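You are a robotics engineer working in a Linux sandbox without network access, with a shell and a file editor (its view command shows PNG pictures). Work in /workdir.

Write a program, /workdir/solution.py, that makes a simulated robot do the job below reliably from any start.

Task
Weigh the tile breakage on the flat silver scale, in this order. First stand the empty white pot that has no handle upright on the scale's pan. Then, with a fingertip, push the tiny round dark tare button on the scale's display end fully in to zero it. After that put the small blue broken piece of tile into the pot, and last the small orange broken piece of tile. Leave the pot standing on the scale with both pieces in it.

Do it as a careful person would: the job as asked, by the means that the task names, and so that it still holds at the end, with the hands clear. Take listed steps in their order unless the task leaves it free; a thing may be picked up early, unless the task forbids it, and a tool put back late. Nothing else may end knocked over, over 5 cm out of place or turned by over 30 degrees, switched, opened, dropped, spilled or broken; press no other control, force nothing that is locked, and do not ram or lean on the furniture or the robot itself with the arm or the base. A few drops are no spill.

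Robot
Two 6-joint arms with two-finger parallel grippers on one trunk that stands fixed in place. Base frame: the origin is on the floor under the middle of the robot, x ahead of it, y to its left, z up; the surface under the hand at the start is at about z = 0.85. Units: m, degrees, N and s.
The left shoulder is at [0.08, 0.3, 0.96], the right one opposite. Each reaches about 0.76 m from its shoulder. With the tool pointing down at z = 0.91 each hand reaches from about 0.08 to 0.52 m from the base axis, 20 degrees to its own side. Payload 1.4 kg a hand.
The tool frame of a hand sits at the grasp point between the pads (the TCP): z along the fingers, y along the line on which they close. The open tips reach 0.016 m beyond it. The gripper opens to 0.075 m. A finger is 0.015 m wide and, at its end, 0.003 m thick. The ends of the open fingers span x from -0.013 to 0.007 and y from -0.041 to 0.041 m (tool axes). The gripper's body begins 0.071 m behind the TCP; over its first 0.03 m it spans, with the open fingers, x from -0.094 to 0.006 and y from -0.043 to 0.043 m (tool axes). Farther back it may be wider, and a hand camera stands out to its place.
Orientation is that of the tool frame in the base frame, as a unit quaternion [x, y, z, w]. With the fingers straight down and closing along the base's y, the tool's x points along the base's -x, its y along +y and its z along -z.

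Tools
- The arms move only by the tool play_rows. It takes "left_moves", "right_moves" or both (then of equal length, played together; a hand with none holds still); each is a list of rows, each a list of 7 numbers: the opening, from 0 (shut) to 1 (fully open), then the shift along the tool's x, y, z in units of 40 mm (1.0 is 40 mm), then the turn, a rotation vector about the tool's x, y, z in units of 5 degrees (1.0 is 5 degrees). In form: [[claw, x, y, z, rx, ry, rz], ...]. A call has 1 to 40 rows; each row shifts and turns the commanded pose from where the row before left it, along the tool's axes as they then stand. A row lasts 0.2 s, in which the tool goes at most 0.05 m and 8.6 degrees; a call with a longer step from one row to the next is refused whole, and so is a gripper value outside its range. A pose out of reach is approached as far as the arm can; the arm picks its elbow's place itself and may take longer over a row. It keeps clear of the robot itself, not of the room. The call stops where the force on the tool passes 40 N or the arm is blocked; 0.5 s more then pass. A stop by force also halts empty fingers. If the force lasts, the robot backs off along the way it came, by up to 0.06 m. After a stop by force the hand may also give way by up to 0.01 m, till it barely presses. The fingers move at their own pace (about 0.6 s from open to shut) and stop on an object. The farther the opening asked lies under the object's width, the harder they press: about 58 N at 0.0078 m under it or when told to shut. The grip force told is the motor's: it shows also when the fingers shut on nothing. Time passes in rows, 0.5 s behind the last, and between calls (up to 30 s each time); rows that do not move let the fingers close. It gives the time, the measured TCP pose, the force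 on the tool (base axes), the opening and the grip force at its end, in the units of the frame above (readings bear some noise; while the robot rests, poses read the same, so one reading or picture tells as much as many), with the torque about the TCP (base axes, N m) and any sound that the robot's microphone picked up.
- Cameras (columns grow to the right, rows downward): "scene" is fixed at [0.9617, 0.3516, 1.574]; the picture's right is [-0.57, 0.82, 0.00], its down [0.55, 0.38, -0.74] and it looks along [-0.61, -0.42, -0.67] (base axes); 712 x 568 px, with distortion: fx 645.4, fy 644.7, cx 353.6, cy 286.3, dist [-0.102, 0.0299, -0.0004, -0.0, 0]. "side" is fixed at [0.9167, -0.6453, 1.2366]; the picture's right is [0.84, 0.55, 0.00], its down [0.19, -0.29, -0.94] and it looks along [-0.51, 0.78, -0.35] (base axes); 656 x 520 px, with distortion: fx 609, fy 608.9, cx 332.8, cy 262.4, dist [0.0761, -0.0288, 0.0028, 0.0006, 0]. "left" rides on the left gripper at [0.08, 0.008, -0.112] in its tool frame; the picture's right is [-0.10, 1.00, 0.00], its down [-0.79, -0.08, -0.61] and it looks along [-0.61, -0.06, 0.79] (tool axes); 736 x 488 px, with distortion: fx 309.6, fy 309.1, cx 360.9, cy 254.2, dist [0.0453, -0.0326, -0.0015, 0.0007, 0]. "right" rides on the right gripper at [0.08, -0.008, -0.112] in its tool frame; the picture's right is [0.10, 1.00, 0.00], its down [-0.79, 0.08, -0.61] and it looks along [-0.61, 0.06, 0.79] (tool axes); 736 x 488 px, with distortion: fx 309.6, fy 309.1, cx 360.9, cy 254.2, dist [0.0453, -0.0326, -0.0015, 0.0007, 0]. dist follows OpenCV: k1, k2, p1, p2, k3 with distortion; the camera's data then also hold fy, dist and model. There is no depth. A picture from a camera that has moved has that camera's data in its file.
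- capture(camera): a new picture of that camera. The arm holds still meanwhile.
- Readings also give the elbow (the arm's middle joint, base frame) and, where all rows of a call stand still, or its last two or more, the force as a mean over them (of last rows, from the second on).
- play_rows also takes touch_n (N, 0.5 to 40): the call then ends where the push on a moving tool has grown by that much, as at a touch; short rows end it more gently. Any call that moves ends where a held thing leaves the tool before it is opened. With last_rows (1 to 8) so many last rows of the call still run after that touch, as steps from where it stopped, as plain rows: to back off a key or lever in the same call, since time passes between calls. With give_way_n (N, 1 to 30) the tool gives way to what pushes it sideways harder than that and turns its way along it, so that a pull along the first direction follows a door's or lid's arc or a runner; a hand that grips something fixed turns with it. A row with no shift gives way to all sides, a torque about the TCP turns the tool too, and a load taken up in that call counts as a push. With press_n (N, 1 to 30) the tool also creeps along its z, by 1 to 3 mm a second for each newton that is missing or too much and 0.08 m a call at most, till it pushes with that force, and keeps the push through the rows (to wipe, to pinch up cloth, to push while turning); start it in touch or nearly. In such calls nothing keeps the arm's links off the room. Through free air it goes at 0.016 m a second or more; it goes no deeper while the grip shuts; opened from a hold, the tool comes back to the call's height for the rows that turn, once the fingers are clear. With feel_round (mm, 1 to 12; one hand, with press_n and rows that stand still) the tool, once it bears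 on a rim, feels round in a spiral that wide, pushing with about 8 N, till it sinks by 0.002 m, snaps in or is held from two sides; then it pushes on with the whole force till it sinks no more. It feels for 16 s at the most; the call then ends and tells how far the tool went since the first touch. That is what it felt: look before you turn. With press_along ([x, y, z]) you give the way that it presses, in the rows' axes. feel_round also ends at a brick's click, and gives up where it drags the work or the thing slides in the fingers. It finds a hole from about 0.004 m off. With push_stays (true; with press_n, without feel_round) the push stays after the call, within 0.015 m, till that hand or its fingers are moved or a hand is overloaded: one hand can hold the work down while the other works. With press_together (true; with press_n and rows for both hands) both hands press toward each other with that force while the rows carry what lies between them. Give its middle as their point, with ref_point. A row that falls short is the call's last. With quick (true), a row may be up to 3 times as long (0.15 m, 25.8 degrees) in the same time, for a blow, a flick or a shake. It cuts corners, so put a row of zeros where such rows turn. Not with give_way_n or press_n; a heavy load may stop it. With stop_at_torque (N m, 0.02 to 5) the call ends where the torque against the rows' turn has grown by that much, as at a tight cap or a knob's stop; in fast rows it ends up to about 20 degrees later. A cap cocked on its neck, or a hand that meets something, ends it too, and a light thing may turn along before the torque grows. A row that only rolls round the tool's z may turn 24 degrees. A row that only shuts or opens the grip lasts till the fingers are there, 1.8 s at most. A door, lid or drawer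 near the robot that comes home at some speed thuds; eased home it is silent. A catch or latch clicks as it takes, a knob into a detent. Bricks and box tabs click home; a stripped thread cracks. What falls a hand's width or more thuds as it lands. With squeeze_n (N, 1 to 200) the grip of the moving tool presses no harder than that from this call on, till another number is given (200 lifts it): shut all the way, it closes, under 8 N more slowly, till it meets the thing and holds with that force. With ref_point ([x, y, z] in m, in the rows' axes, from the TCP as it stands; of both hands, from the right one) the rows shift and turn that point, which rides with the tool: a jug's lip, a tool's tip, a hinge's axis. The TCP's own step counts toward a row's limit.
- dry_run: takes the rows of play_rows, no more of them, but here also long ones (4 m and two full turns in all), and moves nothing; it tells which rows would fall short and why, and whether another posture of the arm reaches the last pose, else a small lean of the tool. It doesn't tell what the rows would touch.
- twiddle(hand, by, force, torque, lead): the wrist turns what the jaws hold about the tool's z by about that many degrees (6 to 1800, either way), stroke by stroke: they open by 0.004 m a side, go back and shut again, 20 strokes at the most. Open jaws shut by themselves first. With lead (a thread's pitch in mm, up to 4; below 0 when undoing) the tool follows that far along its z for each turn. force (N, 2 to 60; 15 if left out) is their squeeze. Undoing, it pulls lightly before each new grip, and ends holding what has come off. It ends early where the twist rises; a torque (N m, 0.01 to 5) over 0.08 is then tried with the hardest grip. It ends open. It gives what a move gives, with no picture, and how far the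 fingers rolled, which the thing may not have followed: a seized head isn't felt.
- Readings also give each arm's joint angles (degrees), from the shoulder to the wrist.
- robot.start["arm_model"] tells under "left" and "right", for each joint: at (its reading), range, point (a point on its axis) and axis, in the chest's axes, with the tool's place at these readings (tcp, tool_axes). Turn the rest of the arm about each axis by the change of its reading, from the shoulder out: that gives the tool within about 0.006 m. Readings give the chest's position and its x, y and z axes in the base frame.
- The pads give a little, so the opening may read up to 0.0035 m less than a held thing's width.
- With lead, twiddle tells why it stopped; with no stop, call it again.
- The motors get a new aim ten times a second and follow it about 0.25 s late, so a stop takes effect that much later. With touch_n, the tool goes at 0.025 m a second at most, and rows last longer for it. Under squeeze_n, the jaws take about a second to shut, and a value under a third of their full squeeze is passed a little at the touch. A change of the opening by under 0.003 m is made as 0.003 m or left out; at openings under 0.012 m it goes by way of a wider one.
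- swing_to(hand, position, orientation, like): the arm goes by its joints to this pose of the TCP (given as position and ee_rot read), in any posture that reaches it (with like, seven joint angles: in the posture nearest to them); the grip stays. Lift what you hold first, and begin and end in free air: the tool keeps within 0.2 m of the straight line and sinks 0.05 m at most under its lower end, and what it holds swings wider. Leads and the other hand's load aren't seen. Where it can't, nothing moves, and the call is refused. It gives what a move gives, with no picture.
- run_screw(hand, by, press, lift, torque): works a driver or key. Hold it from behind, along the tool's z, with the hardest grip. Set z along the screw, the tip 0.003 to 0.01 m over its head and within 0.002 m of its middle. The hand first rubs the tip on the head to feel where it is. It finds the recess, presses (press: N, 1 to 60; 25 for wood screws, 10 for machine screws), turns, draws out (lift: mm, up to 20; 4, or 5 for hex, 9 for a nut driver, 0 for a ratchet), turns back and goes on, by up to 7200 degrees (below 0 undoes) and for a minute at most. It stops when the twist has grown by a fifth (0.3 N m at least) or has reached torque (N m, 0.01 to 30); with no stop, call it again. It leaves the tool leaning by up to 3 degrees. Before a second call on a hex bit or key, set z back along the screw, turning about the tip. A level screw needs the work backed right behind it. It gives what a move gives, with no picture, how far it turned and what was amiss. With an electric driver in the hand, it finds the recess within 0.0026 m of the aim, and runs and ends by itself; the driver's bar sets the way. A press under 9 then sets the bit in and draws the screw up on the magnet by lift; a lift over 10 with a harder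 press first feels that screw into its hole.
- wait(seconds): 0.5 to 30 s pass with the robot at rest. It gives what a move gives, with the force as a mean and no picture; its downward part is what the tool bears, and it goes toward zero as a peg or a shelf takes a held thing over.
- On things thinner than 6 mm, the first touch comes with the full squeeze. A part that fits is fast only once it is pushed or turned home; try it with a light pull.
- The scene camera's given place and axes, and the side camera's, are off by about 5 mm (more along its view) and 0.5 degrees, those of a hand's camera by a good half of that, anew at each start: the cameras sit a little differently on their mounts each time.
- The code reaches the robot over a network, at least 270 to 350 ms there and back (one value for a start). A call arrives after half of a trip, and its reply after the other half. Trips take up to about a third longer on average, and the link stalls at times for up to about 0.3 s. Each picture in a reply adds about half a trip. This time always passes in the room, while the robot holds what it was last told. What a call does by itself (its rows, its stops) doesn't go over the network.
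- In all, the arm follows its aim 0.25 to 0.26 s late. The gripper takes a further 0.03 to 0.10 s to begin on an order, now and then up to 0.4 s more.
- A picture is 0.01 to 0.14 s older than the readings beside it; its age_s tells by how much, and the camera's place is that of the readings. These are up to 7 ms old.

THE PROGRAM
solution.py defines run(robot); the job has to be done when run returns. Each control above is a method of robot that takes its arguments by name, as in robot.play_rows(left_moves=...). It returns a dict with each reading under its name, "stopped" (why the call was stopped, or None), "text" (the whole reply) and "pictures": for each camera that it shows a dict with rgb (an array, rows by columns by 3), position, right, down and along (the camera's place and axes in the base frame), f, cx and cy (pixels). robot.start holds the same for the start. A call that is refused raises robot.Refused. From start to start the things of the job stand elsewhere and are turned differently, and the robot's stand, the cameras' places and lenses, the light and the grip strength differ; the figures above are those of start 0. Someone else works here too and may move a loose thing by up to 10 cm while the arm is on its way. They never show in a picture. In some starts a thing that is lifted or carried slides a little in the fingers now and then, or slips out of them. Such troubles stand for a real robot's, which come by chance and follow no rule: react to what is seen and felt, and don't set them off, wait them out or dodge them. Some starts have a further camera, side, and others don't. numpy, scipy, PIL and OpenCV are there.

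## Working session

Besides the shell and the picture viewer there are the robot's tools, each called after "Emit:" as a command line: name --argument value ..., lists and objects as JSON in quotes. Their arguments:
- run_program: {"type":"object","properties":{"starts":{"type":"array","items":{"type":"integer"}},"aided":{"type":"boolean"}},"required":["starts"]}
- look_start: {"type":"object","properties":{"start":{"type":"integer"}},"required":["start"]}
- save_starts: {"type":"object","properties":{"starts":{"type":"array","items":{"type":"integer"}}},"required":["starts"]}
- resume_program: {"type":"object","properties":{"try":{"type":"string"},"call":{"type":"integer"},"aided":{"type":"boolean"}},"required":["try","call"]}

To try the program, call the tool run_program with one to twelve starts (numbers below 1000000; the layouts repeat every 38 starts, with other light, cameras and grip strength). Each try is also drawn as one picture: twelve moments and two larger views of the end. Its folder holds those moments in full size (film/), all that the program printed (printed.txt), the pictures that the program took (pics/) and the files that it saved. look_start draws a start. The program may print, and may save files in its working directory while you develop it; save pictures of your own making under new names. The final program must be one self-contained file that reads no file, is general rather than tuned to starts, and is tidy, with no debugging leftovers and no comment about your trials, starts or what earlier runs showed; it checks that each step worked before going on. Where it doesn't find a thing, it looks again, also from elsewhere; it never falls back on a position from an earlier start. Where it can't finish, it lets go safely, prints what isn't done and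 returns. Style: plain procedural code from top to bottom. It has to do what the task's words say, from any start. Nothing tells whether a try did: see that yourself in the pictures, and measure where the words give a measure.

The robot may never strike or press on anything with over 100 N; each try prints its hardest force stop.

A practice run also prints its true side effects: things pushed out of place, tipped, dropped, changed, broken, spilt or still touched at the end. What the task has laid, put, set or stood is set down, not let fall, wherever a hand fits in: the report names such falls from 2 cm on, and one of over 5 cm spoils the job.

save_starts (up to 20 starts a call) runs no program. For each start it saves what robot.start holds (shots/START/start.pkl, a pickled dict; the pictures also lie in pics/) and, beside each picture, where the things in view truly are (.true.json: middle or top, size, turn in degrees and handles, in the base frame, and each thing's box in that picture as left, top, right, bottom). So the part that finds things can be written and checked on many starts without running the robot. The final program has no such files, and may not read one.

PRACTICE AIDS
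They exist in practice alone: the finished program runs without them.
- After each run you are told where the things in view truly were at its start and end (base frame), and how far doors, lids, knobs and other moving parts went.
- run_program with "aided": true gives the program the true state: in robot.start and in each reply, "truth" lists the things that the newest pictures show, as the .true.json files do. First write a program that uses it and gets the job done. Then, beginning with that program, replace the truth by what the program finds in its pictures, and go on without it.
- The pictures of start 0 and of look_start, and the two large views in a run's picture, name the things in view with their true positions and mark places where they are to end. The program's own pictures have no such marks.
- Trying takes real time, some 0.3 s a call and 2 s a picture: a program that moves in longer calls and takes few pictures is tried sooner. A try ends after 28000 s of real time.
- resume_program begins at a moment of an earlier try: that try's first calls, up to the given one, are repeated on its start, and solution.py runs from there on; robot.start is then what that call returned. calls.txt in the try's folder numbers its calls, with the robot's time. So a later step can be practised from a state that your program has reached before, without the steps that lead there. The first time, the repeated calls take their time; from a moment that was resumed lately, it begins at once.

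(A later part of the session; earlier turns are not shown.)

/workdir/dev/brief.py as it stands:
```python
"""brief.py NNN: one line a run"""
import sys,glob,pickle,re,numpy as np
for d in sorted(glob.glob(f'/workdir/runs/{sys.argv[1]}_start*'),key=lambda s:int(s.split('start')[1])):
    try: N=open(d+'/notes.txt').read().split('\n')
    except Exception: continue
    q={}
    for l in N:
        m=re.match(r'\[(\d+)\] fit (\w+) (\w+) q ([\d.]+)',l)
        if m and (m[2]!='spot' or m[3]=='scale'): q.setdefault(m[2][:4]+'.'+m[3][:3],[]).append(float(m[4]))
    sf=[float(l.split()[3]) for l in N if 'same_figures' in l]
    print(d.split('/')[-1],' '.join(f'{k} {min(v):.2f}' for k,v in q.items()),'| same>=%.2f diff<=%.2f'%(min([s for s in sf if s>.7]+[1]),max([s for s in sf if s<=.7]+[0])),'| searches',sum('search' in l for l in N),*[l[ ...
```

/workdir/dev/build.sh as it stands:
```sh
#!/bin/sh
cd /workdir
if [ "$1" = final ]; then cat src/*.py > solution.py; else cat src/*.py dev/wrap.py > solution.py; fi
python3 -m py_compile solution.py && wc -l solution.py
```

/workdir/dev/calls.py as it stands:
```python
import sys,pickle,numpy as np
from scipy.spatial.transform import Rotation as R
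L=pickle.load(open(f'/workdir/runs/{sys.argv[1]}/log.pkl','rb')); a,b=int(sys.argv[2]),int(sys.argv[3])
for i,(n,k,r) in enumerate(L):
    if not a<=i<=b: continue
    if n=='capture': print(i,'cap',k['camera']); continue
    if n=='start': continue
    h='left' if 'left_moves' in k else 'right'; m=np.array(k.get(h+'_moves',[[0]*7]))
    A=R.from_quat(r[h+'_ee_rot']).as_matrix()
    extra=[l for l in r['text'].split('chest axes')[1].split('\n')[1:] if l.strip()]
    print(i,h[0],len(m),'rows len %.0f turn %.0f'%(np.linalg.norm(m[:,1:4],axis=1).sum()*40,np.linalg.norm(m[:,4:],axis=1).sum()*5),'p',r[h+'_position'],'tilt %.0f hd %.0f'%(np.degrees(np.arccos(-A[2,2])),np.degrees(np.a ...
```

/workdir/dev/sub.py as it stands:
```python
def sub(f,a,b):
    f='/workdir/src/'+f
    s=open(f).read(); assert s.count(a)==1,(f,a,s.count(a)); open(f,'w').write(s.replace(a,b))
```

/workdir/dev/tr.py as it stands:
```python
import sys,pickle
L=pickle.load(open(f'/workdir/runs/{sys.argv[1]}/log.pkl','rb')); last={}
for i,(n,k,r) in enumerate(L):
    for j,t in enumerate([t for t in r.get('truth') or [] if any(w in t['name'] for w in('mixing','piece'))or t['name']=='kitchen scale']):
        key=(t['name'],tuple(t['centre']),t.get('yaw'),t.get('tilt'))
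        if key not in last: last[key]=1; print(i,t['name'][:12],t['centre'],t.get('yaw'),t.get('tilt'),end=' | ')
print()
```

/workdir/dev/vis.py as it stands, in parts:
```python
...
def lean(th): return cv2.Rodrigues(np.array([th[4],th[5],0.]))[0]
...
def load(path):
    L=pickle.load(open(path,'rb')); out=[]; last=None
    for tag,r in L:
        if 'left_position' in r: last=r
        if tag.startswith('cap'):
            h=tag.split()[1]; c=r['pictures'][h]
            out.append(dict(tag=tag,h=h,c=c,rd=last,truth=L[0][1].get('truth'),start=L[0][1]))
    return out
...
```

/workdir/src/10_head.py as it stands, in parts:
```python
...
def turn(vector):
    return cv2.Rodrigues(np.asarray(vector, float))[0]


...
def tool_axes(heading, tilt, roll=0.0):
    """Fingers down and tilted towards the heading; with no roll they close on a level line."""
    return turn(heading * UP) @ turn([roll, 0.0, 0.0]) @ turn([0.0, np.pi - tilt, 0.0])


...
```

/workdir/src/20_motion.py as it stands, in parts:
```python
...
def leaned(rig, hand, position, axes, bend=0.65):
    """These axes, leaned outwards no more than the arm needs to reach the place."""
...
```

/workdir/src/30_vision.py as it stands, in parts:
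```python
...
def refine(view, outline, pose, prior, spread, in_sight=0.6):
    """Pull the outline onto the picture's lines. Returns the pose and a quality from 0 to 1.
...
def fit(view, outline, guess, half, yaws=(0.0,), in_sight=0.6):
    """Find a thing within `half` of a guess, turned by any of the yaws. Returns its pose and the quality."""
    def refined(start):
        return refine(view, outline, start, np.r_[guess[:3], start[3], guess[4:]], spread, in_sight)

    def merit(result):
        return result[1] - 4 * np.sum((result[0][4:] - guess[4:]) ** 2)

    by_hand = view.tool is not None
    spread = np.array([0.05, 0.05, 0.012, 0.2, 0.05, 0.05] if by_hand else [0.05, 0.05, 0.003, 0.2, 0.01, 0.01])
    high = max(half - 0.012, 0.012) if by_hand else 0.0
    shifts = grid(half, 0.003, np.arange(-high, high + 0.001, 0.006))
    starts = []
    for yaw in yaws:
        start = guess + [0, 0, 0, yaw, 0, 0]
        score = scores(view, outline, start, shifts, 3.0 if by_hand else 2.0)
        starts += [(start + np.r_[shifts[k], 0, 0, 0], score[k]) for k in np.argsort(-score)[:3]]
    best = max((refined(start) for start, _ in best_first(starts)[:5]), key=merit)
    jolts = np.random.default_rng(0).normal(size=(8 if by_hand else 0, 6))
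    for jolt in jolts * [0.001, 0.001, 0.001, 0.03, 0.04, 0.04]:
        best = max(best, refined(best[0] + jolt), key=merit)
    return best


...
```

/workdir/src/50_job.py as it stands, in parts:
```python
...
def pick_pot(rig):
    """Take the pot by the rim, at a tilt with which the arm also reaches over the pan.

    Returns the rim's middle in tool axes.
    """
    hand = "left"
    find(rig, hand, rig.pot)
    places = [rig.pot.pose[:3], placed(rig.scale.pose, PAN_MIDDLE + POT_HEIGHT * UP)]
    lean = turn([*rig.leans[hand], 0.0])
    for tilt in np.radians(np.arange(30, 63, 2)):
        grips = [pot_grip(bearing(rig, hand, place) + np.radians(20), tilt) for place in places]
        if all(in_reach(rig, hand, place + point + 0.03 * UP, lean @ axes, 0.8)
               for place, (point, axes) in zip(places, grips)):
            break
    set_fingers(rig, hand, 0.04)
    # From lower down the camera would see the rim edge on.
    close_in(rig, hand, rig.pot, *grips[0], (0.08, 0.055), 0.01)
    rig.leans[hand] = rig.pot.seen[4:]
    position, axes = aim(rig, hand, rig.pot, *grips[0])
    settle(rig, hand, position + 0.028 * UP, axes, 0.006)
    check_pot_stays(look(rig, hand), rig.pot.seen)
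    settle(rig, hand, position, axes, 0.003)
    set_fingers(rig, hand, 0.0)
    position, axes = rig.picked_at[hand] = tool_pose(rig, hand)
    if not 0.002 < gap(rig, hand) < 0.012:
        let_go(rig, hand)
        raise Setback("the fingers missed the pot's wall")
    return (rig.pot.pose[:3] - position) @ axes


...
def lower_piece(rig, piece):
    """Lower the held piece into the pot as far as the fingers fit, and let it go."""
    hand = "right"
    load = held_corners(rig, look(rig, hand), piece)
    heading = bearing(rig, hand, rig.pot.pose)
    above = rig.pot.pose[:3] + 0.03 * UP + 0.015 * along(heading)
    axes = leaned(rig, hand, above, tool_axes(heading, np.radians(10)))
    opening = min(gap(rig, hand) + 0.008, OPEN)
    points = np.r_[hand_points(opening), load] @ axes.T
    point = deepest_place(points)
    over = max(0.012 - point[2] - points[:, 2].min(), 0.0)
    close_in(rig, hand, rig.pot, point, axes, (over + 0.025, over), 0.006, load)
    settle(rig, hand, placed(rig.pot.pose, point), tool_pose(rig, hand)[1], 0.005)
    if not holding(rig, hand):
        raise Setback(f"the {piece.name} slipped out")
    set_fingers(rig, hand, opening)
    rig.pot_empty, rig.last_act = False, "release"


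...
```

```bash
cd /workdir; cat dev/clear.py; cat dev/lib.py | head -30
```

```text
import sys; sys.path.insert(0,'/workdir/dev')
from lib import *
G=load_src(); globals().update(G)
for run in sys.argv[1:]:
    L=pickle.load(open(f'/workdir/runs/{run}/log.pkl','rb')); F=pickle.load(open(f'/workdir/runs/{run}/fits.pkl','rb'))
    for k,who,nm,g,p,q,pos,ax in F:
        if who!='spot' or nm not in('blue','orange'): continue
        r=[x[2] for x in L[:k+1] if 'right_position' in x[2]][-1]
        t=np.array(r['right_position']); A=Rotation.from_quat(r['right_ee_rot']).as_matrix()
        if t[2]>0.95: continue
        pts=hand_points(r['right_finger_gap'])@A.T+t; loc=relative(p,pts); n=len(pts)
        tips=relative(p,np.array([TIP+[0,r['right_finger_gap']/2,0],TIP-[0,r['right_finger_gap']/2,0]])@A.T+t)
        print(run[4:],k,nm,'q %.2f'%q,'z %.4f'%t[2],'tip clear',np.round((tips[:,2]+PIECE_HEIGHT)*1000,1),'piece top read %.4f'%p[2],'lean',np.round(np.degrees(p[4:]),1),'dist %.3f'%np.linalg.norm(p[:3]-pos))
import glob,pickle,json,sys,time,os
def load_src(upto='99'):
    g={}
    for f in sorted(glob.glob('/workdir/src/*.py')):
        if os.path.basename(f)[:2]<=upto: exec(compile(open(f).read(),f,'exec'),g)
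    g['dbg']=lambda *a:None
    return g
def truth_of(s):
    T={}
    for f in sorted(glob.glob(f'/workdir/shots/{s}/pics/*.true.json')):
        for t in json.load(open(f))['things']: T.setdefault((t['name'],tuple(t.get('centre',t.get('top')))),t)
    return list(T.values())

import numpy as np, cv2
from types import SimpleNamespace
class Replay:
    """Feeds look() from a log."""
    def __init__(s,G,run):
        s.G=G; s.L=pickle.load(open(f'/workdir/runs/{run}/log.pkl','rb')); s.start=s.L[0][2]
        s.rig=SimpleNamespace(robot=s,reading=s.start,arms={h:G['arm_of'](s.start,h) for h in('left','right')},mounts={h:SimpleNamespace(pose=np.zeros(6),quality=0.0) for h in('left','right')})
    def capture(s,camera): return s.cur
    def views(s,cams=('left','right','scene','side')):
        for i,(n,k,r) in enumerate(s.L):
            if n=='capture':
                s.cur=r
                if k['camera'] in cams:
                    v=s.G['look'](s.rig,k['camera']); p=r['pictures'][k['camera']]
                    v.rgb=cv2.undistort(p['rgb'],v.lens,np.array(p['dist'],float)); v.truth=r.get('truth'); v.gap=s.rig.reading.get(k['camera']+'_finger_gap')
                    yield i,k['camera'],v
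            elif 'left_position' in r: s.rig.reading=r
```

```bash
cd /workdir; python3 - <<'E'
import sys; sys.path.insert(0,'dev')
from sub import sub
sub('30_vision.py','''    def refined(start):
        return refine(view, outline, start, np.r_[guess[:3], start[3], guess[4:]], spread, in_sight)
''','''    def refined(start, jolt=0.0):
        return refine(view, outline, start + jolt, np.r_[guess[:3], start[3], guess[4:]], spread, in_sight)
''')
sub('30_vision.py','refined(best[0] + jolt)','refined(best[0], jolt)')
sub('50_job.py','''    axes = leaned(rig, hand, above, tool_axes(heading, np.radians(10)))
''','''    lean = turn([*rig.leans[hand], 0.0])
    axes = lean.T @ leaned(rig, hand, above, lean @ tool_axes(heading, np.radians(10)), 0.7)
''')
E
cat > dev/rel.py <<'E'
"""per release: true piece place from the rim's middle, elbow, pot shift"""
import pickle,sys,glob,numpy as np
for d in sum([sorted(glob.glob('/workdir/runs/'+a+'*')) for a in sys.argv[1:]],[]):
    try: L=pickle.load(open(d+'/log.pkl','rb'))
    except Exception: continue
    out=[];el=[]
    for i,(n,k,r) in enumerate(L):
        if 'right_joint angles' in r: el.append(r['right_joint angles'][3])
        if n=='play_rows' and 'right_moves' in k and 'squeeze_n' in k and 0.3<k['right_moves'][0][0]<0.9 and r['right_position'][2]>0.93 and L[i-1][2].get('right_finger_gap',1)<r['right_finger_gap']-0.003 and L[i-1][2].get('right_finger_gap',0)>0.03:
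            def get(r,nm): return [np.array(t.get('centre',t.get('middle',t.get('top')))) for t in r.get('truth',[]) if t['name'].startswith(nm)]
            try:
                p0=get(L[i-1][2],'mixing pot')[0]; p1=get(L[i+1][2],'mixing pot')[0]
                pc=min(get(L[i-1][2],'broken'),key=lambda p:np.linalg.norm(p-r['right_position']))
                out.append('%s el %.0f minel %.0f shift %.0f'%(np.round((pc-p0-[0,0,.0575])*1000).astype(int).tolist(),el[-1],min(el[-6:]),1000*np.linalg.norm(p1-p0)))
            except Exception as e: out.append('?')
    print(d.split('/')[-1],' | '.join(out))
E
python3 dev/rel.py 015 013; dev/build.sh
```

```text
015_start131 [1, 1, 2] el 71 minel 61 shift 2 | [-4, -3, -14] el 66 minel 54 shift 4
015_start18 [0, 0, -15] el 67 minel 50 shift 5 | [-4, 0, -11] el 67 minel 44 shift 0
015_start22 [-7, -5, -6] el 59 minel 42 shift 1 | [-6, 0, -11] el 56 minel 37 shift 0
015_start28 [-3, -2, -6] el 69 minel 55 shift 8 | [-1, 0, -6] el 70 minel 50 shift 4
015_start37 [-8, -4, -2] el 69 minel 46 shift 0 | [-6, 0, -22] el 62 minel 38 shift 0
015_start55 [-1, -1, 3] el 71 minel 61 shift 0 | [-4, -4, -8] el 68 minel 51 shift 0
015_start8 [-5, 1, -14] el 52 minel 24 shift 1 | [-6, -2, -10] el 58 minel 41 shift 0
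015_start93 [0, 0, 1] el 70 minel 53 shift 4 | [-7, 1, -9] el 67 minel 56 shift 0
013_start14 [-6, -2, -5] el 65 minel 41 shift 1 | [-5, -3, 0] el 68 minel 56 shift 0
013_start25 [-8, -5, 3] el 66 minel 55 shift 1 | [-8, -3, -13] el 59 minel 36 shift 0
013_start26 [-5, -2, -1] el 66 minel 52 shift 0 | [-3, -2, -2] el 66 minel 54 shift 0
013_start27 [-5, -3, -3] el 72 minel 58 shift 0 | [-3, -2, 1] el 74 minel 62 shift 0
013_start29 [-4, -3, 2] el 66 minel 46 shift 2 | [-9, -4, -11] el 66 minel 48 shift 1
013_start30 [-7, -2, -3] el 69 minel 49 shift 1 | [-5, -4, -4] el 66 minel 43 shift 1
013_start32 [2, 1, 2] el 60 minel 40 shift 0 | [1, 1, -12] el 56 minel 27 shift 0
013_start33 [-6, -3, 2] el 68 minel 59 shift 0 | [2, -1, -5] el 67 minel 52 shift 0
013_start35 [-6, -2, -3] el 69 minel 33 shift 3 | [-5, -1, -13] el 66 minel 55 shift 0
013_start36 [-1, 0, -5] el 63 minel 50 shift 1 | [-3, -2, -3] el 65 minel 48 shift 0
1076 solution.py
```

Emit:
run_program --starts '[60,198,190,191,192,193,194,195,196,197]' --aided true

```text
start 60: the program ran to its end; ended at 213 s after 122 calls; force stops 0; side effects: none; picture: runs/016_start60/film.png
truly, at the start (base frame, m): mixing pot middle [0.446, 0.213, 0.908], turned -167.0 degrees; kitchen scale pan top [0.508, -0.05, 0.868], turned -90.0 degrees; kitchen scale tare button middle [0.404, -0.105, 0.869], slid to -0.0 (shut 0.0, open 0.002); broken tile piece middle [0.442, -0.202, 0.859], turned 103.0 degrees; broken tile piece middle [0.506, -0.361, 0.859], turned -29.0 degrees; hand mould middle [0.74, 0.32, 0.867], turned -90.0 degrees; kitchen scale middle [0.49, -0.05, 0.859], turned -90.0 degrees; ring stencil middle [0.73, 0.1, 0.883], turned -86.0 degrees; sanding block middle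 [0.7, -0.37, 0.865], turned -5.0 degrees; unpressed blue-faced cake middle [0.72, 0.55, 0.863], turned -87.0 degrees; cloth drawer middle [0.588, -0.07, 0.698], slid to 0.0 (shut 0.0, open 0.36); sponge middle [0.69, -0.5, 0.866]; flower tile middle [0.72, -0.15, 0.859], turned -92.0 degrees; sample drawer middle [0.588, -0.54, 0.698], slid to 0.0 (shut 0.0, open 0.36); paint brush middle [0.52, -0.7, 0.858], turned -85.0 degrees
truly, at the end (base frame, m): mixing pot middle [0.512, -0.051, 0.926], turned 162.0 degrees; kitchen scale pan top [0.508, -0.05, 0.868], turned -90.0 degrees; kitchen scale tare button middle [0.404, -0.105, 0.869], slid to -0.0 (shut 0.0, open 0.002); broken tile piece middle [0.509, -0.056, 0.881], turned -152.0 degrees; broken tile piece middle [0.511, -0.053, 0.899], turned 31.0 degrees; paint brush middle [0.52, -0.7, 0.858], turned -85.0 degrees
truly, parts that move: kitchen scale tare button slides from 0 (shut) to 2 (open) mm: -0 at the start, -0 to 2 on the way, -0 at the end; cloth drawer slides from 0 (shut) to 360 (open) mm: 0 at the start, 0 to 0 on the way, 0 at the end; sample drawer slides from 0 (shut) to 360 (open) mm: 0 at the start, 0 to 0 on the way, 0 at the end; tool drawer slides from 0 (shut) to 360 (open) mm: 0 at the start, 0 to 0 on the way, 0 at the end

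start 198: the program ran to its end; ended at 211 s after 117 calls; force stops 0; side effects: none; picture: runs/016_start198/film.png
truly, at the start (base frame, m): mixing pot middle [0.515, 0.182, 0.908], turned -26.0 degrees; kitchen scale pan top [0.558, -0.1, 0.868], turned -90.0 degrees; kitchen scale tare button middle [0.454, -0.155, 0.869], slid to -0.0 (shut 0.0, open 0.002); broken tile piece middle [0.598, -0.261, 0.859], turned 17.0 degrees; broken tile piece middle [0.628, -0.349, 0.859], turned -137.0 degrees; kitchen scale middle [0.54, -0.1, 0.859], turned -90.0 degrees; tool drawer middle [0.638, 0.425, 0.698], slid to 0.0 (shut 0.0, open 0.36); cloth drawer middle [0.638, -0.12, 0.698], slid to 0.0 (shut 0.0, open 0.36); sanding block middle [0.75, -0.42, 0.865], turned -5.0 degrees; flower tile middle [0.77, -0.2, 0.859], turned -92.0 degrees; hand mould middle [0.79, 0.27, 0.867], turned -90.0 degrees; sample drawer middle [0.638, -0.59, 0.698], slid to 0.0 (shut 0.0, open 0.36); unpressed blue-faced cake middle [0.77, 0.5, 0.863], turned -87.0 degrees; sponge middle [0.74, -0.55, 0.866]
truly, at the end (base frame, m): mixing pot middle [0.562, -0.1, 0.926], turned -58.0 degrees; kitchen scale pan top [0.558, -0.1, 0.868], turned -90.0 degrees; kitchen scale tare button middle [0.454, -0.155, 0.869], slid to -0.0 (shut 0.0, open 0.002); broken tile piece middle [0.559, -0.096, 0.881], turned 25.0 degrees; broken tile piece middle [0.56, -0.111, 0.899], turned -152.0 degrees
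truly, parts that move: kitchen scale tare button slides from 0 (shut) to 2 (open) mm: -0 at the start, -0 to 2 on the way, -0 at the end; tool drawer slides from 0 (shut) to 360 (open) mm: 0 at the start, 0 to 0 on the way, 0 at the end; cloth drawer slides from 0 (shut) to 360 (open) mm: 0 at the start, 0 to 0 on the way, 0 at the end; sample drawer slides from 0 (shut) to 360 (open) mm: 0 at the start, 0 to 0 on the way, 0 at the end

start 190: the program ran to its end; ended at 218 s after 128 calls; force stops 0; side effects: none; picture: runs/016_start190/film.png
truly, at the start (base frame, m): mixing pot middle [0.544, 0.225, 0.908], turned -106.0 degrees; kitchen scale pan top [0.558, -0.05, 0.868], turned -90.0 degrees; kitchen scale tare button middle [0.454, -0.105, 0.869], slid to -0.0 (shut 0.0, open 0.002); broken tile piece middle [0.48, -0.191, 0.859], turned -13.0 degrees; broken tile piece middle [0.593, -0.26, 0.859], turned 11.0 degrees; kitchen scale middle [0.54, -0.05, 0.859], turned -90.0 degrees; tool drawer middle [0.638, 0.475, 0.698], slid to 0.0 (shut 0.0, open 0.36); sanding block middle [0.75, -0.37, 0.865], turned -5.0 degrees; cloth drawer middle [0.638, -0.07, 0.698], slid to 0.0 (shut 0.0, open 0.36); sample drawer middle [0.638, -0.54, 0.698], slid to 0.0 (shut 0.0, open 0.36); hand mould middle [0.79, 0.32, 0.867], turned -90.0 degrees; sponge middle [0.74, -0.5, 0.866]; flower tile middle [0.77, -0.15, 0.859], turned -92.0 degrees; ring stencil middle [0.78, 0.1, 0.883], turned -86.0 degrees; paint brush middle [0.57, -0.7, 0.858], turned -85.0 degrees; unpressed blue-faced cake middle [0.77, 0.55, 0.863], turned -87.0 degrees
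truly, at the end (base frame, m): mixing pot middle [0.56, -0.044, 0.926], turned -136.0 degrees; kitchen scale pan top [0.558, -0.05, 0.868], turned -90.0 degrees; kitchen scale tare button middle [0.454, -0.105, 0.869], slid to -0.0 (shut 0.0, open 0.002); broken tile piece middle [0.559, -0.034, 0.881], turned 41.0 degrees; broken tile piece middle [0.556, -0.044, 0.899], turned 29.0 degrees; paint brush middle [0.57, -0.7, 0.858], turned -85.0 degrees
truly, parts that move: kitchen scale tare button slides from 0 (shut) to 2 (open) mm: -0 at the start, -0 to 2 on the way, -0 at the end; tool drawer slides from 0 (shut) to 360 (open) mm: 0 at the start, 0 to 0 on the way, 0 at the end; cloth drawer slides from 0 (shut) to 360 (open) mm: 0 at the start, 0 to 0 on the way, 0 at the end; sample drawer slides from 0 (shut) to 360 (open) mm: 0 at the start, 0 to 0 on the way, 0 at the end

start 191: the program ran to its end; ended at 220 s after 133 calls; force stops 0; side effects: none; picture: runs/016_start191/film.png
truly, at the start (base frame, m): mixing pot middle [0.436, 0.169, 0.908], turned 175.0 degrees; kitchen scale pan top [0.508, 0.0, 0.868], turned -90.0 degrees; kitchen scale tare button middle [0.404, -0.055, 0.869], slid to -0.0 (shut 0.0, open 0.002); broken tile piece middle [0.457, -0.193, 0.859], turned 25.0 degrees; broken tile piece middle [0.558, -0.257, 0.859], turned 27.0 degrees; sanding block middle [0.7, -0.32, 0.865], turned -5.0 degrees; kitchen scale middle [0.49, 0.0, 0.859], turned -90.0 degrees; sample drawer middle [0.588, -0.49, 0.698], slid to 0.0 (shut 0.0, open 0.36); sponge middle [0.69, -0.45, 0.866]; tool drawer middle [0.588, 0.525, 0.698], slid to 0.0 (shut 0.0, open 0.36); hand mould middle [0.74, 0.37, 0.867],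 turned -90.0 degrees; ring stencil middle [0.73, 0.15, 0.883], turned -86.0 degrees; paint brush middle [0.52, -0.65, 0.858], turned -85.0 degrees; flower tile middle [0.72, -0.1, 0.859], turned -92.0 degrees; cloth drawer middle [0.588, -0.02, 0.698], slid to 0.0 (shut 0.0, open 0.36); unpressed blue-faced cake middle [0.72, 0.6, 0.863], turned -87.0 degrees
truly, at the end (base frame, m): mixing pot middle [0.507, 0.003, 0.926], turned 153.0 degrees; kitchen scale pan top [0.508, 0.0, 0.868], turned -90.0 degrees; kitchen scale tare button middle [0.404, -0.055, 0.869], slid to -0.0 (shut 0.0, open 0.002); broken tile piece middle [0.506, 0.005, 0.881], turned 32.0 degrees; broken tile piece middle [0.505, 0.005, 0.899], turned 32.0 degrees; paint brush middle [0.52, -0.65, 0.858], turned -85.0 degrees
truly, parts that move: kitchen scale tare button slides from 0 (shut) to 2 (open) mm: -0 at the start, -0 to 2 on the way, -0 at the end; sample drawer slides from 0 (shut) to 360 (open) mm: 0 at the start, 0 to 0 on the way, 0 at the end; tool drawer slides from 0 (shut) to 360 (open) mm: 0 at the start, 0 to 0 on the way, 0 at the end; cloth drawer slides from 0 (shut) to 360 (open) mm: 0 at the start, 0 to 0 on the way, 0 at the end
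Setback: the pot is no longer where it was

start 192: the program ran to its end; ended at 198 s after 109 calls; force stops 0; side effects: none; picture: runs/016_start192/film.png
truly, at the start (base frame, m): mixing pot middle [0.503, 0.111, 0.908], turned -128.0 degrees; kitchen scale pan top [0.508, -0.1, 0.868], turned -90.0 degrees; kitchen scale tare button middle [0.404, -0.155, 0.869], slid to -0.0 (shut 0.0, open 0.002); broken tile piece middle [0.428, -0.254, 0.859], turned -174.0 degrees; broken tile piece middle [0.547, -0.306, 0.859], turned -107.0 degrees; kitchen scale middle [0.49, -0.1, 0.859], turned -90.0 degrees; tool drawer middle [0.588, 0.425, 0.698], slid to 0.0 (shut 0.0, open 0.36); cloth drawer middle [0.588, -0.12, 0.698], slid to 0.0 (shut 0.0, open 0.36); sanding block middle [0.7, -0.42, 0.865], turned -5.0 degrees; flower tile middle [0.72, -0.2, 0.859], turned -92.0 degrees; hand mould middle [0.74, 0.27, 0.867], turned -90.0 degrees; unpressed blue-faced cake middle [0.72, 0.5, 0.863], turned -87.0 degrees; sponge middle [0.69, -0.55, 0.866]; sample drawer middle [0.588, -0.59, 0.698], slid to 0.0 (shut 0.0, open 0.36); ring stencil middle [0.73, 0.05, 0.883], turned -86.0 degrees
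truly, at the end (base frame, m): mixing pot middle [0.514, -0.097, 0.926], turned -154.0 degrees; kitchen scale pan top [0.508, -0.1, 0.868], turned -90.0 degrees; kitchen scale tare button middle [0.404, -0.155, 0.869], slid to -0.0 (shut 0.0, open 0.002); broken tile piece middle [0.509, -0.107, 0.881], turned -172.0 degrees; broken tile piece middle [0.511, -0.099, 0.899], turned -160.0 degrees; paint brush middle [0.52, -0.75, 0.858], turned -85.0 degrees
truly, parts that move: kitchen scale tare button slides from 0 (shut) to 2 (open) mm: -0 at the start, -0 to 2 on the way, -0 at the end; tool drawer slides from 0 (shut) to 360 (open) mm: 0 at the start, 0 to 0 on the way, 0 at the end; cloth drawer slides from 0 (shut) to 360 (open) mm: 0 at the start, 0 to 0 on the way, 0 at the end; sample drawer slides from 0 (shut) to 360 (open) mm: 0 at the start, 0 to 0 on the way, 0 at the end

start 193: the program ran to its end; ended at 221 s after 120 calls; force stops 0; side effects: none; picture: runs/016_start193/film.png
truly, at the start (base frame, m): mixing pot middle [0.492, 0.274, 0.908], turned -171.0 degrees; kitchen scale pan top [0.558, -0.05, 0.868], turned -90.0 degrees; kitchen scale tare button middle [0.454, -0.105, 0.869], slid to -0.0 (shut 0.0, open 0.002); broken tile piece middle [0.481, -0.265, 0.859], turned 96.0 degrees; broken tile piece middle [0.572, -0.355, 0.859], turned -16.0 degrees; kitchen scale middle [0.54, -0.05, 0.859], turned -90.0 degrees; sanding block middle [0.75, -0.37, 0.865], turned -5.0 degrees; cloth drawer middle [0.638, -0.07, 0.698], slid to 0.0 (shut 0.0, open 0.36); sample drawer middle [0.638, -0.54, 0.698], slid to 0.0 (shut 0.0, open 0.36); sponge middle [0.74, -0.5, 0.866]; flower tile middle [0.77, -0.15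, 0.859], turned -92.0 degrees; tool drawer middle [0.638, 0.475, 0.698], slid to 0.0 (shut 0.0, open 0.36); paint brush middle [0.57, -0.7, 0.858], turned -85.0 degrees
truly, at the end (base frame, m): mixing pot middle [0.566, -0.047, 0.926], turned 154.0 degrees; kitchen scale pan top [0.558, -0.05, 0.868], turned -90.0 degrees; kitchen scale tare button middle [0.454, -0.105, 0.869], slid to -0.0 (shut 0.0, open 0.002); broken tile piece middle [0.564, -0.046, 0.881], turned -160.0 degrees; broken tile piece middle [0.57, -0.045, 0.899], turned 32.0 degrees; paint brush middle [0.57, -0.7, 0.858], turned -85.0 degrees
truly, parts that move: kitchen scale tare button slides from 0 (shut) to 2 (open) mm: -0 at the start, -0 to 2 on the way, -0 at the end; cloth drawer slides from 0 (shut) to 360 (open) mm: 0 at the start, 0 to 0 on the way, 0 at the end; sample drawer slides from 0 (shut) to 360 (open) mm: 0 at the start, 0 to 0 on the way, 0 at the end; tool drawer slides from 0 (shut) to 360 (open) mm: 0 at the start, 0 to 0 on the way, 0 at the end

start 194: the program ran to its end; ended at 207 s after 119 calls; force stops 0; side effects: none; picture: runs/016_start194/film.png
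truly, at the start (base frame, m): mixing pot middle [0.516, 0.225, 0.908], turned 84.0 degrees; kitchen scale pan top [0.558, 0.0, 0.868], turned -90.0 degrees; kitchen scale tare button middle [0.454, -0.055, 0.869], slid to -0.0 (shut 0.0, open 0.002); broken tile piece middle [0.463, -0.155, 0.859], turned 10.0 degrees; broken tile piece middle [0.631, -0.169, 0.859], turned 74.0 degrees; kitchen scale middle [0.54, 0.0, 0.859], turned -90.0 degrees; sanding block middle [0.75, -0.32, 0.865], turned -5.0 degrees; sample drawer middle [0.638, -0.49, 0.698], slid to 0.0 (shut 0.0, open 0.36); sponge middle [0.74, -0.45, 0.866]; paint brush middle [0.57, -0.65, 0.858], turned -85.0 degrees; cloth drawer middle [0.638, -0.02, 0.698], slid to 0.0 (shut 0.0, open 0.36); flower tile middle [0.77, -0.1, 0.859], turned -92.0 degrees; tool drawer middle [0.638, 0.525, 0.698], slid to 0.0 (shut 0.0, open 0.36)
truly, at the end (base frame, m): mixing pot middle [0.552, -0.013, 0.926], turned 61.0 degrees; kitchen scale pan top [0.558, 0.0, 0.868], turned -90.0 degrees; kitchen scale tare button middle [0.454, -0.055, 0.869], slid to -0.0 (shut 0.0, open 0.002); broken tile piece middle [0.555, -0.006, 0.881], turned 29.0 degrees; broken tile piece middle [0.527, 0.041, 0.886], turned 10.0 degrees; paint brush middle [0.57, -0.65, 0.858], turned -85.0 degrees
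truly, parts that move: kitchen scale tare button slides from 0 (shut) to 2 (open) mm: -0 at the start, -0 to 2 on the way, -0 at the end; sample drawer slides from 0 (shut) to 360 (open) mm: 0 at the start, 0 to 0 on the way, 0 at the end; cloth drawer slides from 0 (shut) to 360 (open) mm: 0 at the start, 0 to 0 on the way, 0 at the end; tool drawer slides from 0 (shut) to 360 (open) mm: 0 at the start, 0 to 0 on the way, 0 at the end

start 195: the program ran to its end; ended at 210 s after 111 calls; force stops 0; side effects: none; picture: runs/016_start195/film.png
truly, at the start (base frame, m): mixing pot middle [0.528, 0.134, 0.908], turned 145.0 degrees; kitchen scale pan top [0.508, -0.1, 0.868], turned -90.0 degrees; kitchen scale tare button middle [0.404, -0.155, 0.869], slid to -0.0 (shut 0.0, open 0.002); broken tile piece middle [0.368, -0.271, 0.859], turned 89.0 degrees; broken tile piece middle [0.501, -0.338, 0.859], turned -39.0 degrees; kitchen scale middle [0.49, -0.1, 0.859], turned -90.0 degrees; tool drawer middle [0.588, 0.425, 0.698], slid to 0.0 (shut 0.0, open 0.36); cloth drawer middle [0.588, -0.12, 0.698], slid to 0.0 (shut 0.0, open 0.36); sanding block middle [0.7, -0.42, 0.865], turned -5.0 degrees; flower tile middle [0.72, -0.2, 0.859], turned -92.0 degrees; hand mould middle [0.74, 0.27, 0.867], turned -90.0 degrees; unpressed blue-faced cake middle [0.72, 0.5, 0.863], turned -87.0 degrees; sponge middle [0.69, -0.55, 0.866]; sample drawer middle [0.588, -0.59, 0.698], slid to 0.0 (shut 0.0, open 0.36); ring stencil middle [0.73, 0.05, 0.883], turned -86.0 degrees
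truly, at the end (base frame, m): mixing pot middle [0.511, -0.097, 0.926], turned 118.0 degrees; kitchen scale pan top [0.508, -0.1, 0.868], turned -90.0 degrees; kitchen scale tare button middle [0.404, -0.155, 0.869], slid to -0.0 (shut 0.0, open 0.002); broken tile piece middle [0.509, -0.093, 0.881], turned 20.0 degrees; broken tile piece middle [0.515, -0.086, 0.899], turned 14.0 degrees; paint brush middle [0.52, -0.75, 0.858], turned -85.0 degrees; kitchen scale middle [0.49, -0.1, 0.859], turned -90.0 degrees
truly, parts that move: kitchen scale tare button slides from 0 (shut) to 2 (open) mm: -0 at the start, -0 to 2 on the way, -0 at the end; tool drawer slides from 0 (shut) to 360 (open) mm: 0 at the start, 0 to 0 on the way, 0 at the end; cloth drawer slides from 0 (shut) to 360 (open) mm: 0 at the start, 0 to 0 on the way, 0 at the end; sample drawer slides from 0 (shut) to 360 (open) mm: 0 at the start, 0 to 0 on the way, 0 at the end

start 196: the program ran to its end; ended at 220 s after 122 calls; force stops 0; side effects: none; picture: runs/016_start196/film.png
truly, at the start (base frame, m): mixing pot middle [0.505, 0.212, 0.908], turned 117.0 degrees; kitchen scale pan top [0.558, -0.05, 0.868], turned -90.0 degrees; kitchen scale tare button middle [0.454, -0.105, 0.869], slid to -0.0 (shut 0.0, open 0.002); broken tile piece middle [0.456, -0.21, 0.859], turned 144.0 degrees; broken tile piece middle [0.587, -0.287, 0.859], turned -74.0 degrees; kitchen scale middle [0.54, -0.05, 0.859], turned -90.0 degrees; sanding block middle [0.75, -0.37, 0.865], turned -5.0 degrees; cloth drawer middle [0.638, -0.07, 0.698], slid to 0.0 (shut 0.0, open 0.36); sample drawer middle [0.638, -0.54, 0.698], slid to 0.0 (shut 0.0, open 0.36); sponge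 middle [0.74, -0.5, 0.866]; flower tile middle [0.77, -0.15, 0.859], turned -92.0 degrees; tool drawer middle [0.638, 0.475, 0.698], slid to 0.0 (shut 0.0, open 0.36); paint brush middle [0.57, -0.7, 0.858], turned -85.0 degrees
truly, at the end (base frame, m): mixing pot middle [0.566, -0.049, 0.926], turned 84.0 degrees; kitchen scale pan top [0.558, -0.05, 0.868], turned -90.0 degrees; kitchen scale tare button middle [0.454, -0.105, 0.869], slid to -0.0 (shut 0.0, open 0.002); broken tile piece middle [0.569, -0.051, 0.881], turned -151.0 degrees; broken tile piece middle [0.565, -0.051, 0.899], turned 24.0 degrees; paint brush middle [0.57, -0.7, 0.858], turned -85.0 degrees
truly, parts that move: kitchen scale tare button slides from 0 (shut) to 2 (open) mm: -0 at the start, -0 to 2 on the way, -0 at the end; cloth drawer slides from 0 (shut) to 360 (open) mm: 0 at the start, 0 to 0 on the way, 0 at the end; sample drawer slides from 0 (shut) to 360 (open) mm: 0 at the start, 0 to 0 on the way, 0 at the end; tool drawer slides from 0 (shut) to 360 (open) mm: 0 at the start, 0 to 0 on the way, 0 at the end

start 197: the program ran to its end; ended at 210 s after 117 calls; force stops 0; side effects: none; picture: runs/016_start197/film.png
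truly, at the start (base frame, m): mixing pot middle [0.521, 0.167, 0.908], turned 4.0 degrees; kitchen scale pan top [0.558, -0.1, 0.868], turned -90.0 degrees; kitchen scale tare button middle [0.454, -0.155, 0.869], slid to -0.0 (shut 0.0, open 0.002); broken tile piece middle [0.512, -0.234, 0.859], turned 100.0 degrees; broken tile piece middle [0.654, -0.336, 0.859], turned 19.0 degrees; kitchen scale middle [0.54, -0.1, 0.859], turned -90.0 degrees; tool drawer middle [0.638, 0.425, 0.698], slid to 0.0 (shut 0.0, open 0.36); cloth drawer middle [0.638, -0.12, 0.698], slid to 0.0 (shut 0.0, open 0.36); sanding block middle [0.75, -0.42, 0.865], turned -5.0 degrees; flower tile middle [0.77, -0.2, 0.859], turned -92.0 degrees; hand mould middle [0.79, 0.27, 0.867], turned -90.0 degrees; sample drawer middle [0.638, -0.59, 0.698], slid to 0.0 (shut 0.0, open 0.36); unpressed blue-faced cake middle [0.77, 0.5, 0.863], turned -87.0 degrees; sponge middle [0.74, -0.55, 0.866]
truly, at the end (base frame, m): mixing pot middle [0.564, -0.098, 0.926], turned -21.0 degrees; kitchen scale pan top [0.558, -0.1, 0.868], turned -90.0 degrees; kitchen scale tare button middle [0.454, -0.155, 0.869], slid to -0.0 (shut 0.0, open 0.002); broken tile piece middle [0.56, -0.1, 0.881], turned -169.0 degrees; broken tile piece middle [0.563, -0.088, 0.899], turned -8.0 degrees
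truly, parts that move: kitchen scale tare button slides from 0 (shut) to 2 (open) mm: -0 at the start, -0 to 2 on the way, -0 at the end; tool drawer slides from 0 (shut) to 360 (open) mm: 0 at the start, 0 to 0 on the way, 0 at the end; cloth drawer slides from 0 (shut) to 360 (open) mm: 0 at the start, 0 to 0 on the way, 0 at the end; sample drawer slides from 0 (shut) to 360 (open) mm: 0 at the start, 0 to 0 on the way, 0 at the end
```

```bash
cd /workdir; python3 dev/brief.py 016; python3 dev/rel.py 016; python3 dev/tr.py 016_start194 | tr '|' '\n' | awk '$1>85' | cut -c1-70 | tr '\n' '|'; echo; awk -F'[][]' '$2>=88' runs/016_start194/notes.txt | grep -v " search"; python3 dev/calls.py 016_start194 98 119
```

```text
016_start60 spot.sca 0.79 foll.pot 0.81 stan.pot 0.82 foll.sca 0.78 foll.blu 0.67 held.blu 0.77 foll.ora 0.75 held.ora 0.74 | same>=1.00 diff<=0.22 | searches 9
016_start190 spot.sca 0.74 foll.pot 0.81 stan.pot 0.77 foll.sca 0.75 foll.blu 0.64 held.blu 0.68 foll.ora 0.70 held.ora 0.74 | same>=1.00 diff<=0.25 | searches 9
016_start191 spot.sca 0.82 foll.pot 0.25 stan.pot 0.74 foll.sca 0.78 foll.blu 0.69 held.blu 0.78 foll.ora 0.74 held.ora 0.78 | same>=0.99 diff<=0.22 | searches 11 [20] close_in SETBACK the pot is no longer where it was
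016_start192 spot.sca 0.77 foll.pot 0.78 stan.pot 0.81 foll.sca 0.79 foll.blu 0.69 held.blu 0.75 foll.ora 0.65 held.ora 0.70 | same>=1.00 diff<=0.23 | searches 9
016_start193 spot.sca 0.77 foll.pot 0.71 stan.pot 0.73 foll.sca 0.77 foll.blu 0.60 held.blu 0.74 foll.ora 0.72 held.ora 0.59 | same>=0.99 diff<=0.24 | searches 9
016_start194 spot.sca 0.82 foll.pot 0.80 stan.pot 0.77 foll.sca 0.76 foll.blu 0.67 held.blu 0.77 foll.ora 0.76 held.ora 0.79 | same>=1.00 diff<=0.23 | searches 9
016_start195 spot.sca 0.78 foll.pot 0.75 stan.pot 0.79 foll.sca 0.76 foll.blu 0.70 held.blu 0.75 foll.ora 0.69 held.ora 0.70 | same>=0.99 diff<=0.23 | searches 9
016_start196 spot.sca 0.80 foll.pot 0.84 stan.pot 0.76 foll.sca 0.77 foll.blu 0.68 held.blu 0.78 foll.ora 0.68 held.ora 0.71 | same>=1.00 diff<=0.24 | searches 9
016_start197 spot.sca 0.77 foll.pot 0.77 stan.pot 0.77 foll.sca 0.78 foll.blu 0.59 held.blu 0.75 foll.ora 0.65 held.ora 0.81 | same>=1.00 diff<=0.26 | searches 9
016_start198 spot.sca 0.80 foll.pot 0.84 stan.pot 0.79 foll.sca 0.80 foll.blu 0.69 held.blu 0.71 foll.ora 0.69 held.ora 0.72 | same>=1.00 diff<=0.22 | searches 9
016_start190 [-3, 1, -13] el 67 minel 51 shift 4 | [-5, 0, -13] el 62 minel 39 shift 0
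016_start191 [-4, -4, -9] el 66 minel 41 shift 5 | [-4, -3, -15] el 64 minel 34 shift 1
016_start192 [-5, -5, -7] el 67 minel 46 shift 1 | [-4, -1, -10] el 66 minel 44 shift 1
016_start193 [-8, -4, 3] el 70 minel 58 shift 0 | [1, 2, -12] el 60 minel 40 shift 2
016_start194 [-4, -2, -7] el 63 minel 39 shift 2 | [-22, 48, 13] el 60 minel 48 shift 20
016_start195 [-3, 0, -17] el 59 minel 30 shift 0 | [-3, 3, -15] el 62 minel 40 shift 0
016_start196 [-6, -3, -4] el 67 minel 52 shift 2 | [-7, 1, -8] el 61 minel 36 shift 0
016_start197 [-10, -1, 1] el 67 minel 45 shift 0 | [-1, 2, -18] el 61 minel 32 shift 0
016_start198 [-6, 1, -10] el 65 minel 46 shift 1 | [-4, -2, -5] el 66 minel 49 shift 0
016_start60 [-7, -5, 2] el 68 minel 47 shift 0 | [-4, -4, -19] el 65 minel 49 shift 1
 100 broken tile  [0.629, -0.169, 0.86] 74.0 1 | 101 broken tile  [0.626, -0.169, 0.885] 74.0 0 | 102 broken tile  [0.63, -0.168, 1.048] 75.0 17 | 104 broken tile  [0.534, 0.036, 1.055] 91.0 18 | 105 broken tile  [0.533, 0.039, 1.039] 90.0 16 | 107 broken tile  [0.536, 0.042, 1.012] 90.0 15 | 109 broken tile  [0.541, 0.045, 0.998] 91.0 18 | 110 mixing pot [0.565, 0.001, 0.926] 56.0 1 | 110 broken tile  [0.569, 0.005, 0.881] 25.0 1 | 110 broken tile  [0.543, 0.048, 0.998] 91.0 19 | 111 broken tile  [0.569, 0.005, 0.882] 25.0 1 | 111 broken tile  [0.543, 0.048, 0.998] 91.0 20 | 112 mixing pot [0.565, 0.002, 0.927] 55.0 2 | 112 broken tile  [0.568, 0.005, 0.882] 24.0 2 | 112 broken tile  [0.543, 0.05, 0.998] 91.0 19 | 113 mixing pot [0.557, -0.014, 0.926] 57.0 1 | 113 broken tile  [0.562, -0.007, 0.882] 25.0 1 | 113 broken tile  [0.527, 0.041, 0.886] 10.0 90 | 114 mixing pot [0.552, -0.013, 0.926] 61.0 0 | 114 broken tile  [0.555, -0.006, 0.881] 29.0 0 |
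[89] fit spot scale q 0.82 moved [-0.3, -0.4, 0.7] yaw -0.2 lean [0.4, 1.8]
[89] fit spot pot q 0.94 moved [3.9, -1.6, 2.2] yaw 0.0 lean [-0.4, 1.6]
[89] pot_is_on_pan True [0.0041, -0.0032, 0.0024]
[89] same_figures False 0.1967 std 0.2752 0.2582
[91] fit spot orange q 0.71 moved [3.2, -2.6, 2.4] yaw 2.1 lean [0.6, 1.5]
[91] fit spot orangeF q 0.51 moved [8.3, -7.8, -4.5] yaw 188.9 lean [5.5, 0.5]
[91] plan_pinch open 0.075 tilt 32 roll 0 dir 28
[94] fit follow orange q 0.76 moved [2.1, 1.0, -0.2] yaw 0.4 lean [0.2, 2.4]
[99] fit follow orange q 0.82 moved [-0.3, -0.7, 1.8] yaw 0.1 lean [0.4, 2.0]
[99] close_in orange piece tilt 30
[100] set_fingers right 0.0 0.0574
[103] fit held_corners orange q 0.79 moved [-0.4, -0.2, -0.2] yaw 0.5 lean [1.0, 2.5]
[103] deepest_place [-0.026, 0.03, -0.0101] lowest -0.034
[106] fit follow pot q 0.84 moved [3.7, -1.5, 0.4] yaw -0.0 lean [-0.9, 1.6]
[108] fit follow pot q 0.80 moved [0.8, -0.9, 0.6] yaw -0.0 lean [-0.5, 1.3]
[108] close_in pot tilt 46
[113] HEARD ['heard: thud']
[118] fit spot scale q 0.83 moved [2.7, -3.8, 3.1] yaw -0.4 lean [0.2, -0.3]
[118] fit spot pot q 0.94 moved [-5.4, -15.0, -1.0] yaw -0.0 lean [-0.3, 1.7]
[118] pot_is_on_pan True [-0.0094, -0.016, -0.0008]
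[118] same_figures False 0.2255 std 0.2675 0.2752
98 r 1 rows len 4 turn 0 p [0.6353, -0.1822, 0.8683] tilt 30 hd 15 gap 0.0749 F [10.0, 2.3, 0.9] q [11, 62, 0, 39, 49, 87, -3]
99 cap right
100 r 3 rows len 0 turn 0 p [0.6332, -0.1821, 0.8661] tilt 30 hd 15 gap 0.0574 F [-5.4, -1.7, 0.3] q [11, 62, 0, 39, 49, 87, -3]
101 r 3 rows len 40 turn 2 p [0.6307, -0.1818, 0.8921] tilt 30 hd 15 gap 0.0574 F [14.9, 3.0, 0.6] q [11, 60, 0, 37, 53, 87, -3]
102 r 8 rows len 158 turn 17 p [0.6337, -0.1813, 1.0526] tilt 48 hd 15 gap 0.0574 F [-0.2, 0.1, -2.1] q [11, 45, 0, 35, 52, 87, -3]
103 cap right
104 r 10 rows len 230 turn 16 p [0.5409, 0.0232, 1.0597] tilt 48 hd 31 gap 0.0574 F [-7.5, -5.8, -5.7] q [34, 42, 0, 39, 51, 92, 2]
105 r 1 rows len 19 turn 2 p [0.5391, 0.027, 1.044] tilt 47 hd 31 gap 0.0574 F [4.2, 1.4, 2.3] q [35, 43, 0, 41, 50, 92, 3]
106 cap right
107 r 3 rows len 20 turn 0 p [0.5416, 0.0293, 1.0165] tilt 46 hd 31 gap 0.0574 F [-4.0, -4.4, -2.3] q [35, 42, 0, 48, 45, 92, 3]
108 cap right
109 r 4 rows len 31 turn 0 p [0.5471, 0.0317, 1.0021] tilt 48 hd 31 gap 0.0574 F [4.4, 3.1, 4.9] q [34, 40, 0, 57, 35, 92, 3]
110 r 3 rows len 23 turn 3 p [0.5493, 0.0328, 1.001] tilt 49 hd 31 gap 0.0574 F [3.8, 2.3, 5.8] q [34, 39, 0, 58, 33, 92, 3]
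111 r 3 rows len 23 turn 4 p [0.5492, 0.0342, 1.0] tilt 50 hd 31 gap 0.0574 F [2.5, 0.7, 9.4] q [35, 39, 0, 59, 32, 92, 3]
112 r 3 rows len 23 turn 4 p [0.5491, 0.0345, 0.9984] tilt 49 hd 31 gap 0.0574 F [-7.3, -4.9, 7.1] q [34, 40, 0, 59, 32, 91, 3]
113 r 3 rows len 0 turn 0 p [0.531, 0.02, 0.9414] tilt 39 hd 31 gap 0.0654 F [-1.1, 0.7, 1.6] q [34, 43, 0, 60, 38, 91, 3] heard: thud
114 r 3 rows len 40 turn 0 p [0.528, 0.0166, 0.972] tilt 37 hd 31 gap 0.0654 F [-9.1, -6.6, -3.1] q [34, 45, 0, 49, 49, 92, 3]
115 r 4 rows len 78 turn 8 p [0.5355, 0.0223, 1.0397] tilt 44 hd 31 gap 0.0654 F [9.7, 6.0, 4.7] q [34, 45, 0, 37, 54, 92, 3]
116 r 3 rows len 0 turn 0 p [0.5353, 0.0228, 1.0392] tilt 44 hd 31 gap 0.0749 F [0.2, 1.1, 0.4] q [34, 45, 0, 37, 54, 92, 3]
117 r 7 rows len 156 turn 18 p [0.4219, -0.076, 1.061] tilt 26 hd 31 gap 0.0749 F [6.3, 5.6, 3.4] q [32, 23, 0, 59, 71, 90, 0]
118 cap right
119 r 17 rows len 400 turn 67 p [0.2754, -0.4519, 1.0675] tilt 17 hd -34 gap 0.0749 F [-2.5, 3.5, -4.9] q [-34, -4, 0, 88, 80, 92, 0]
```

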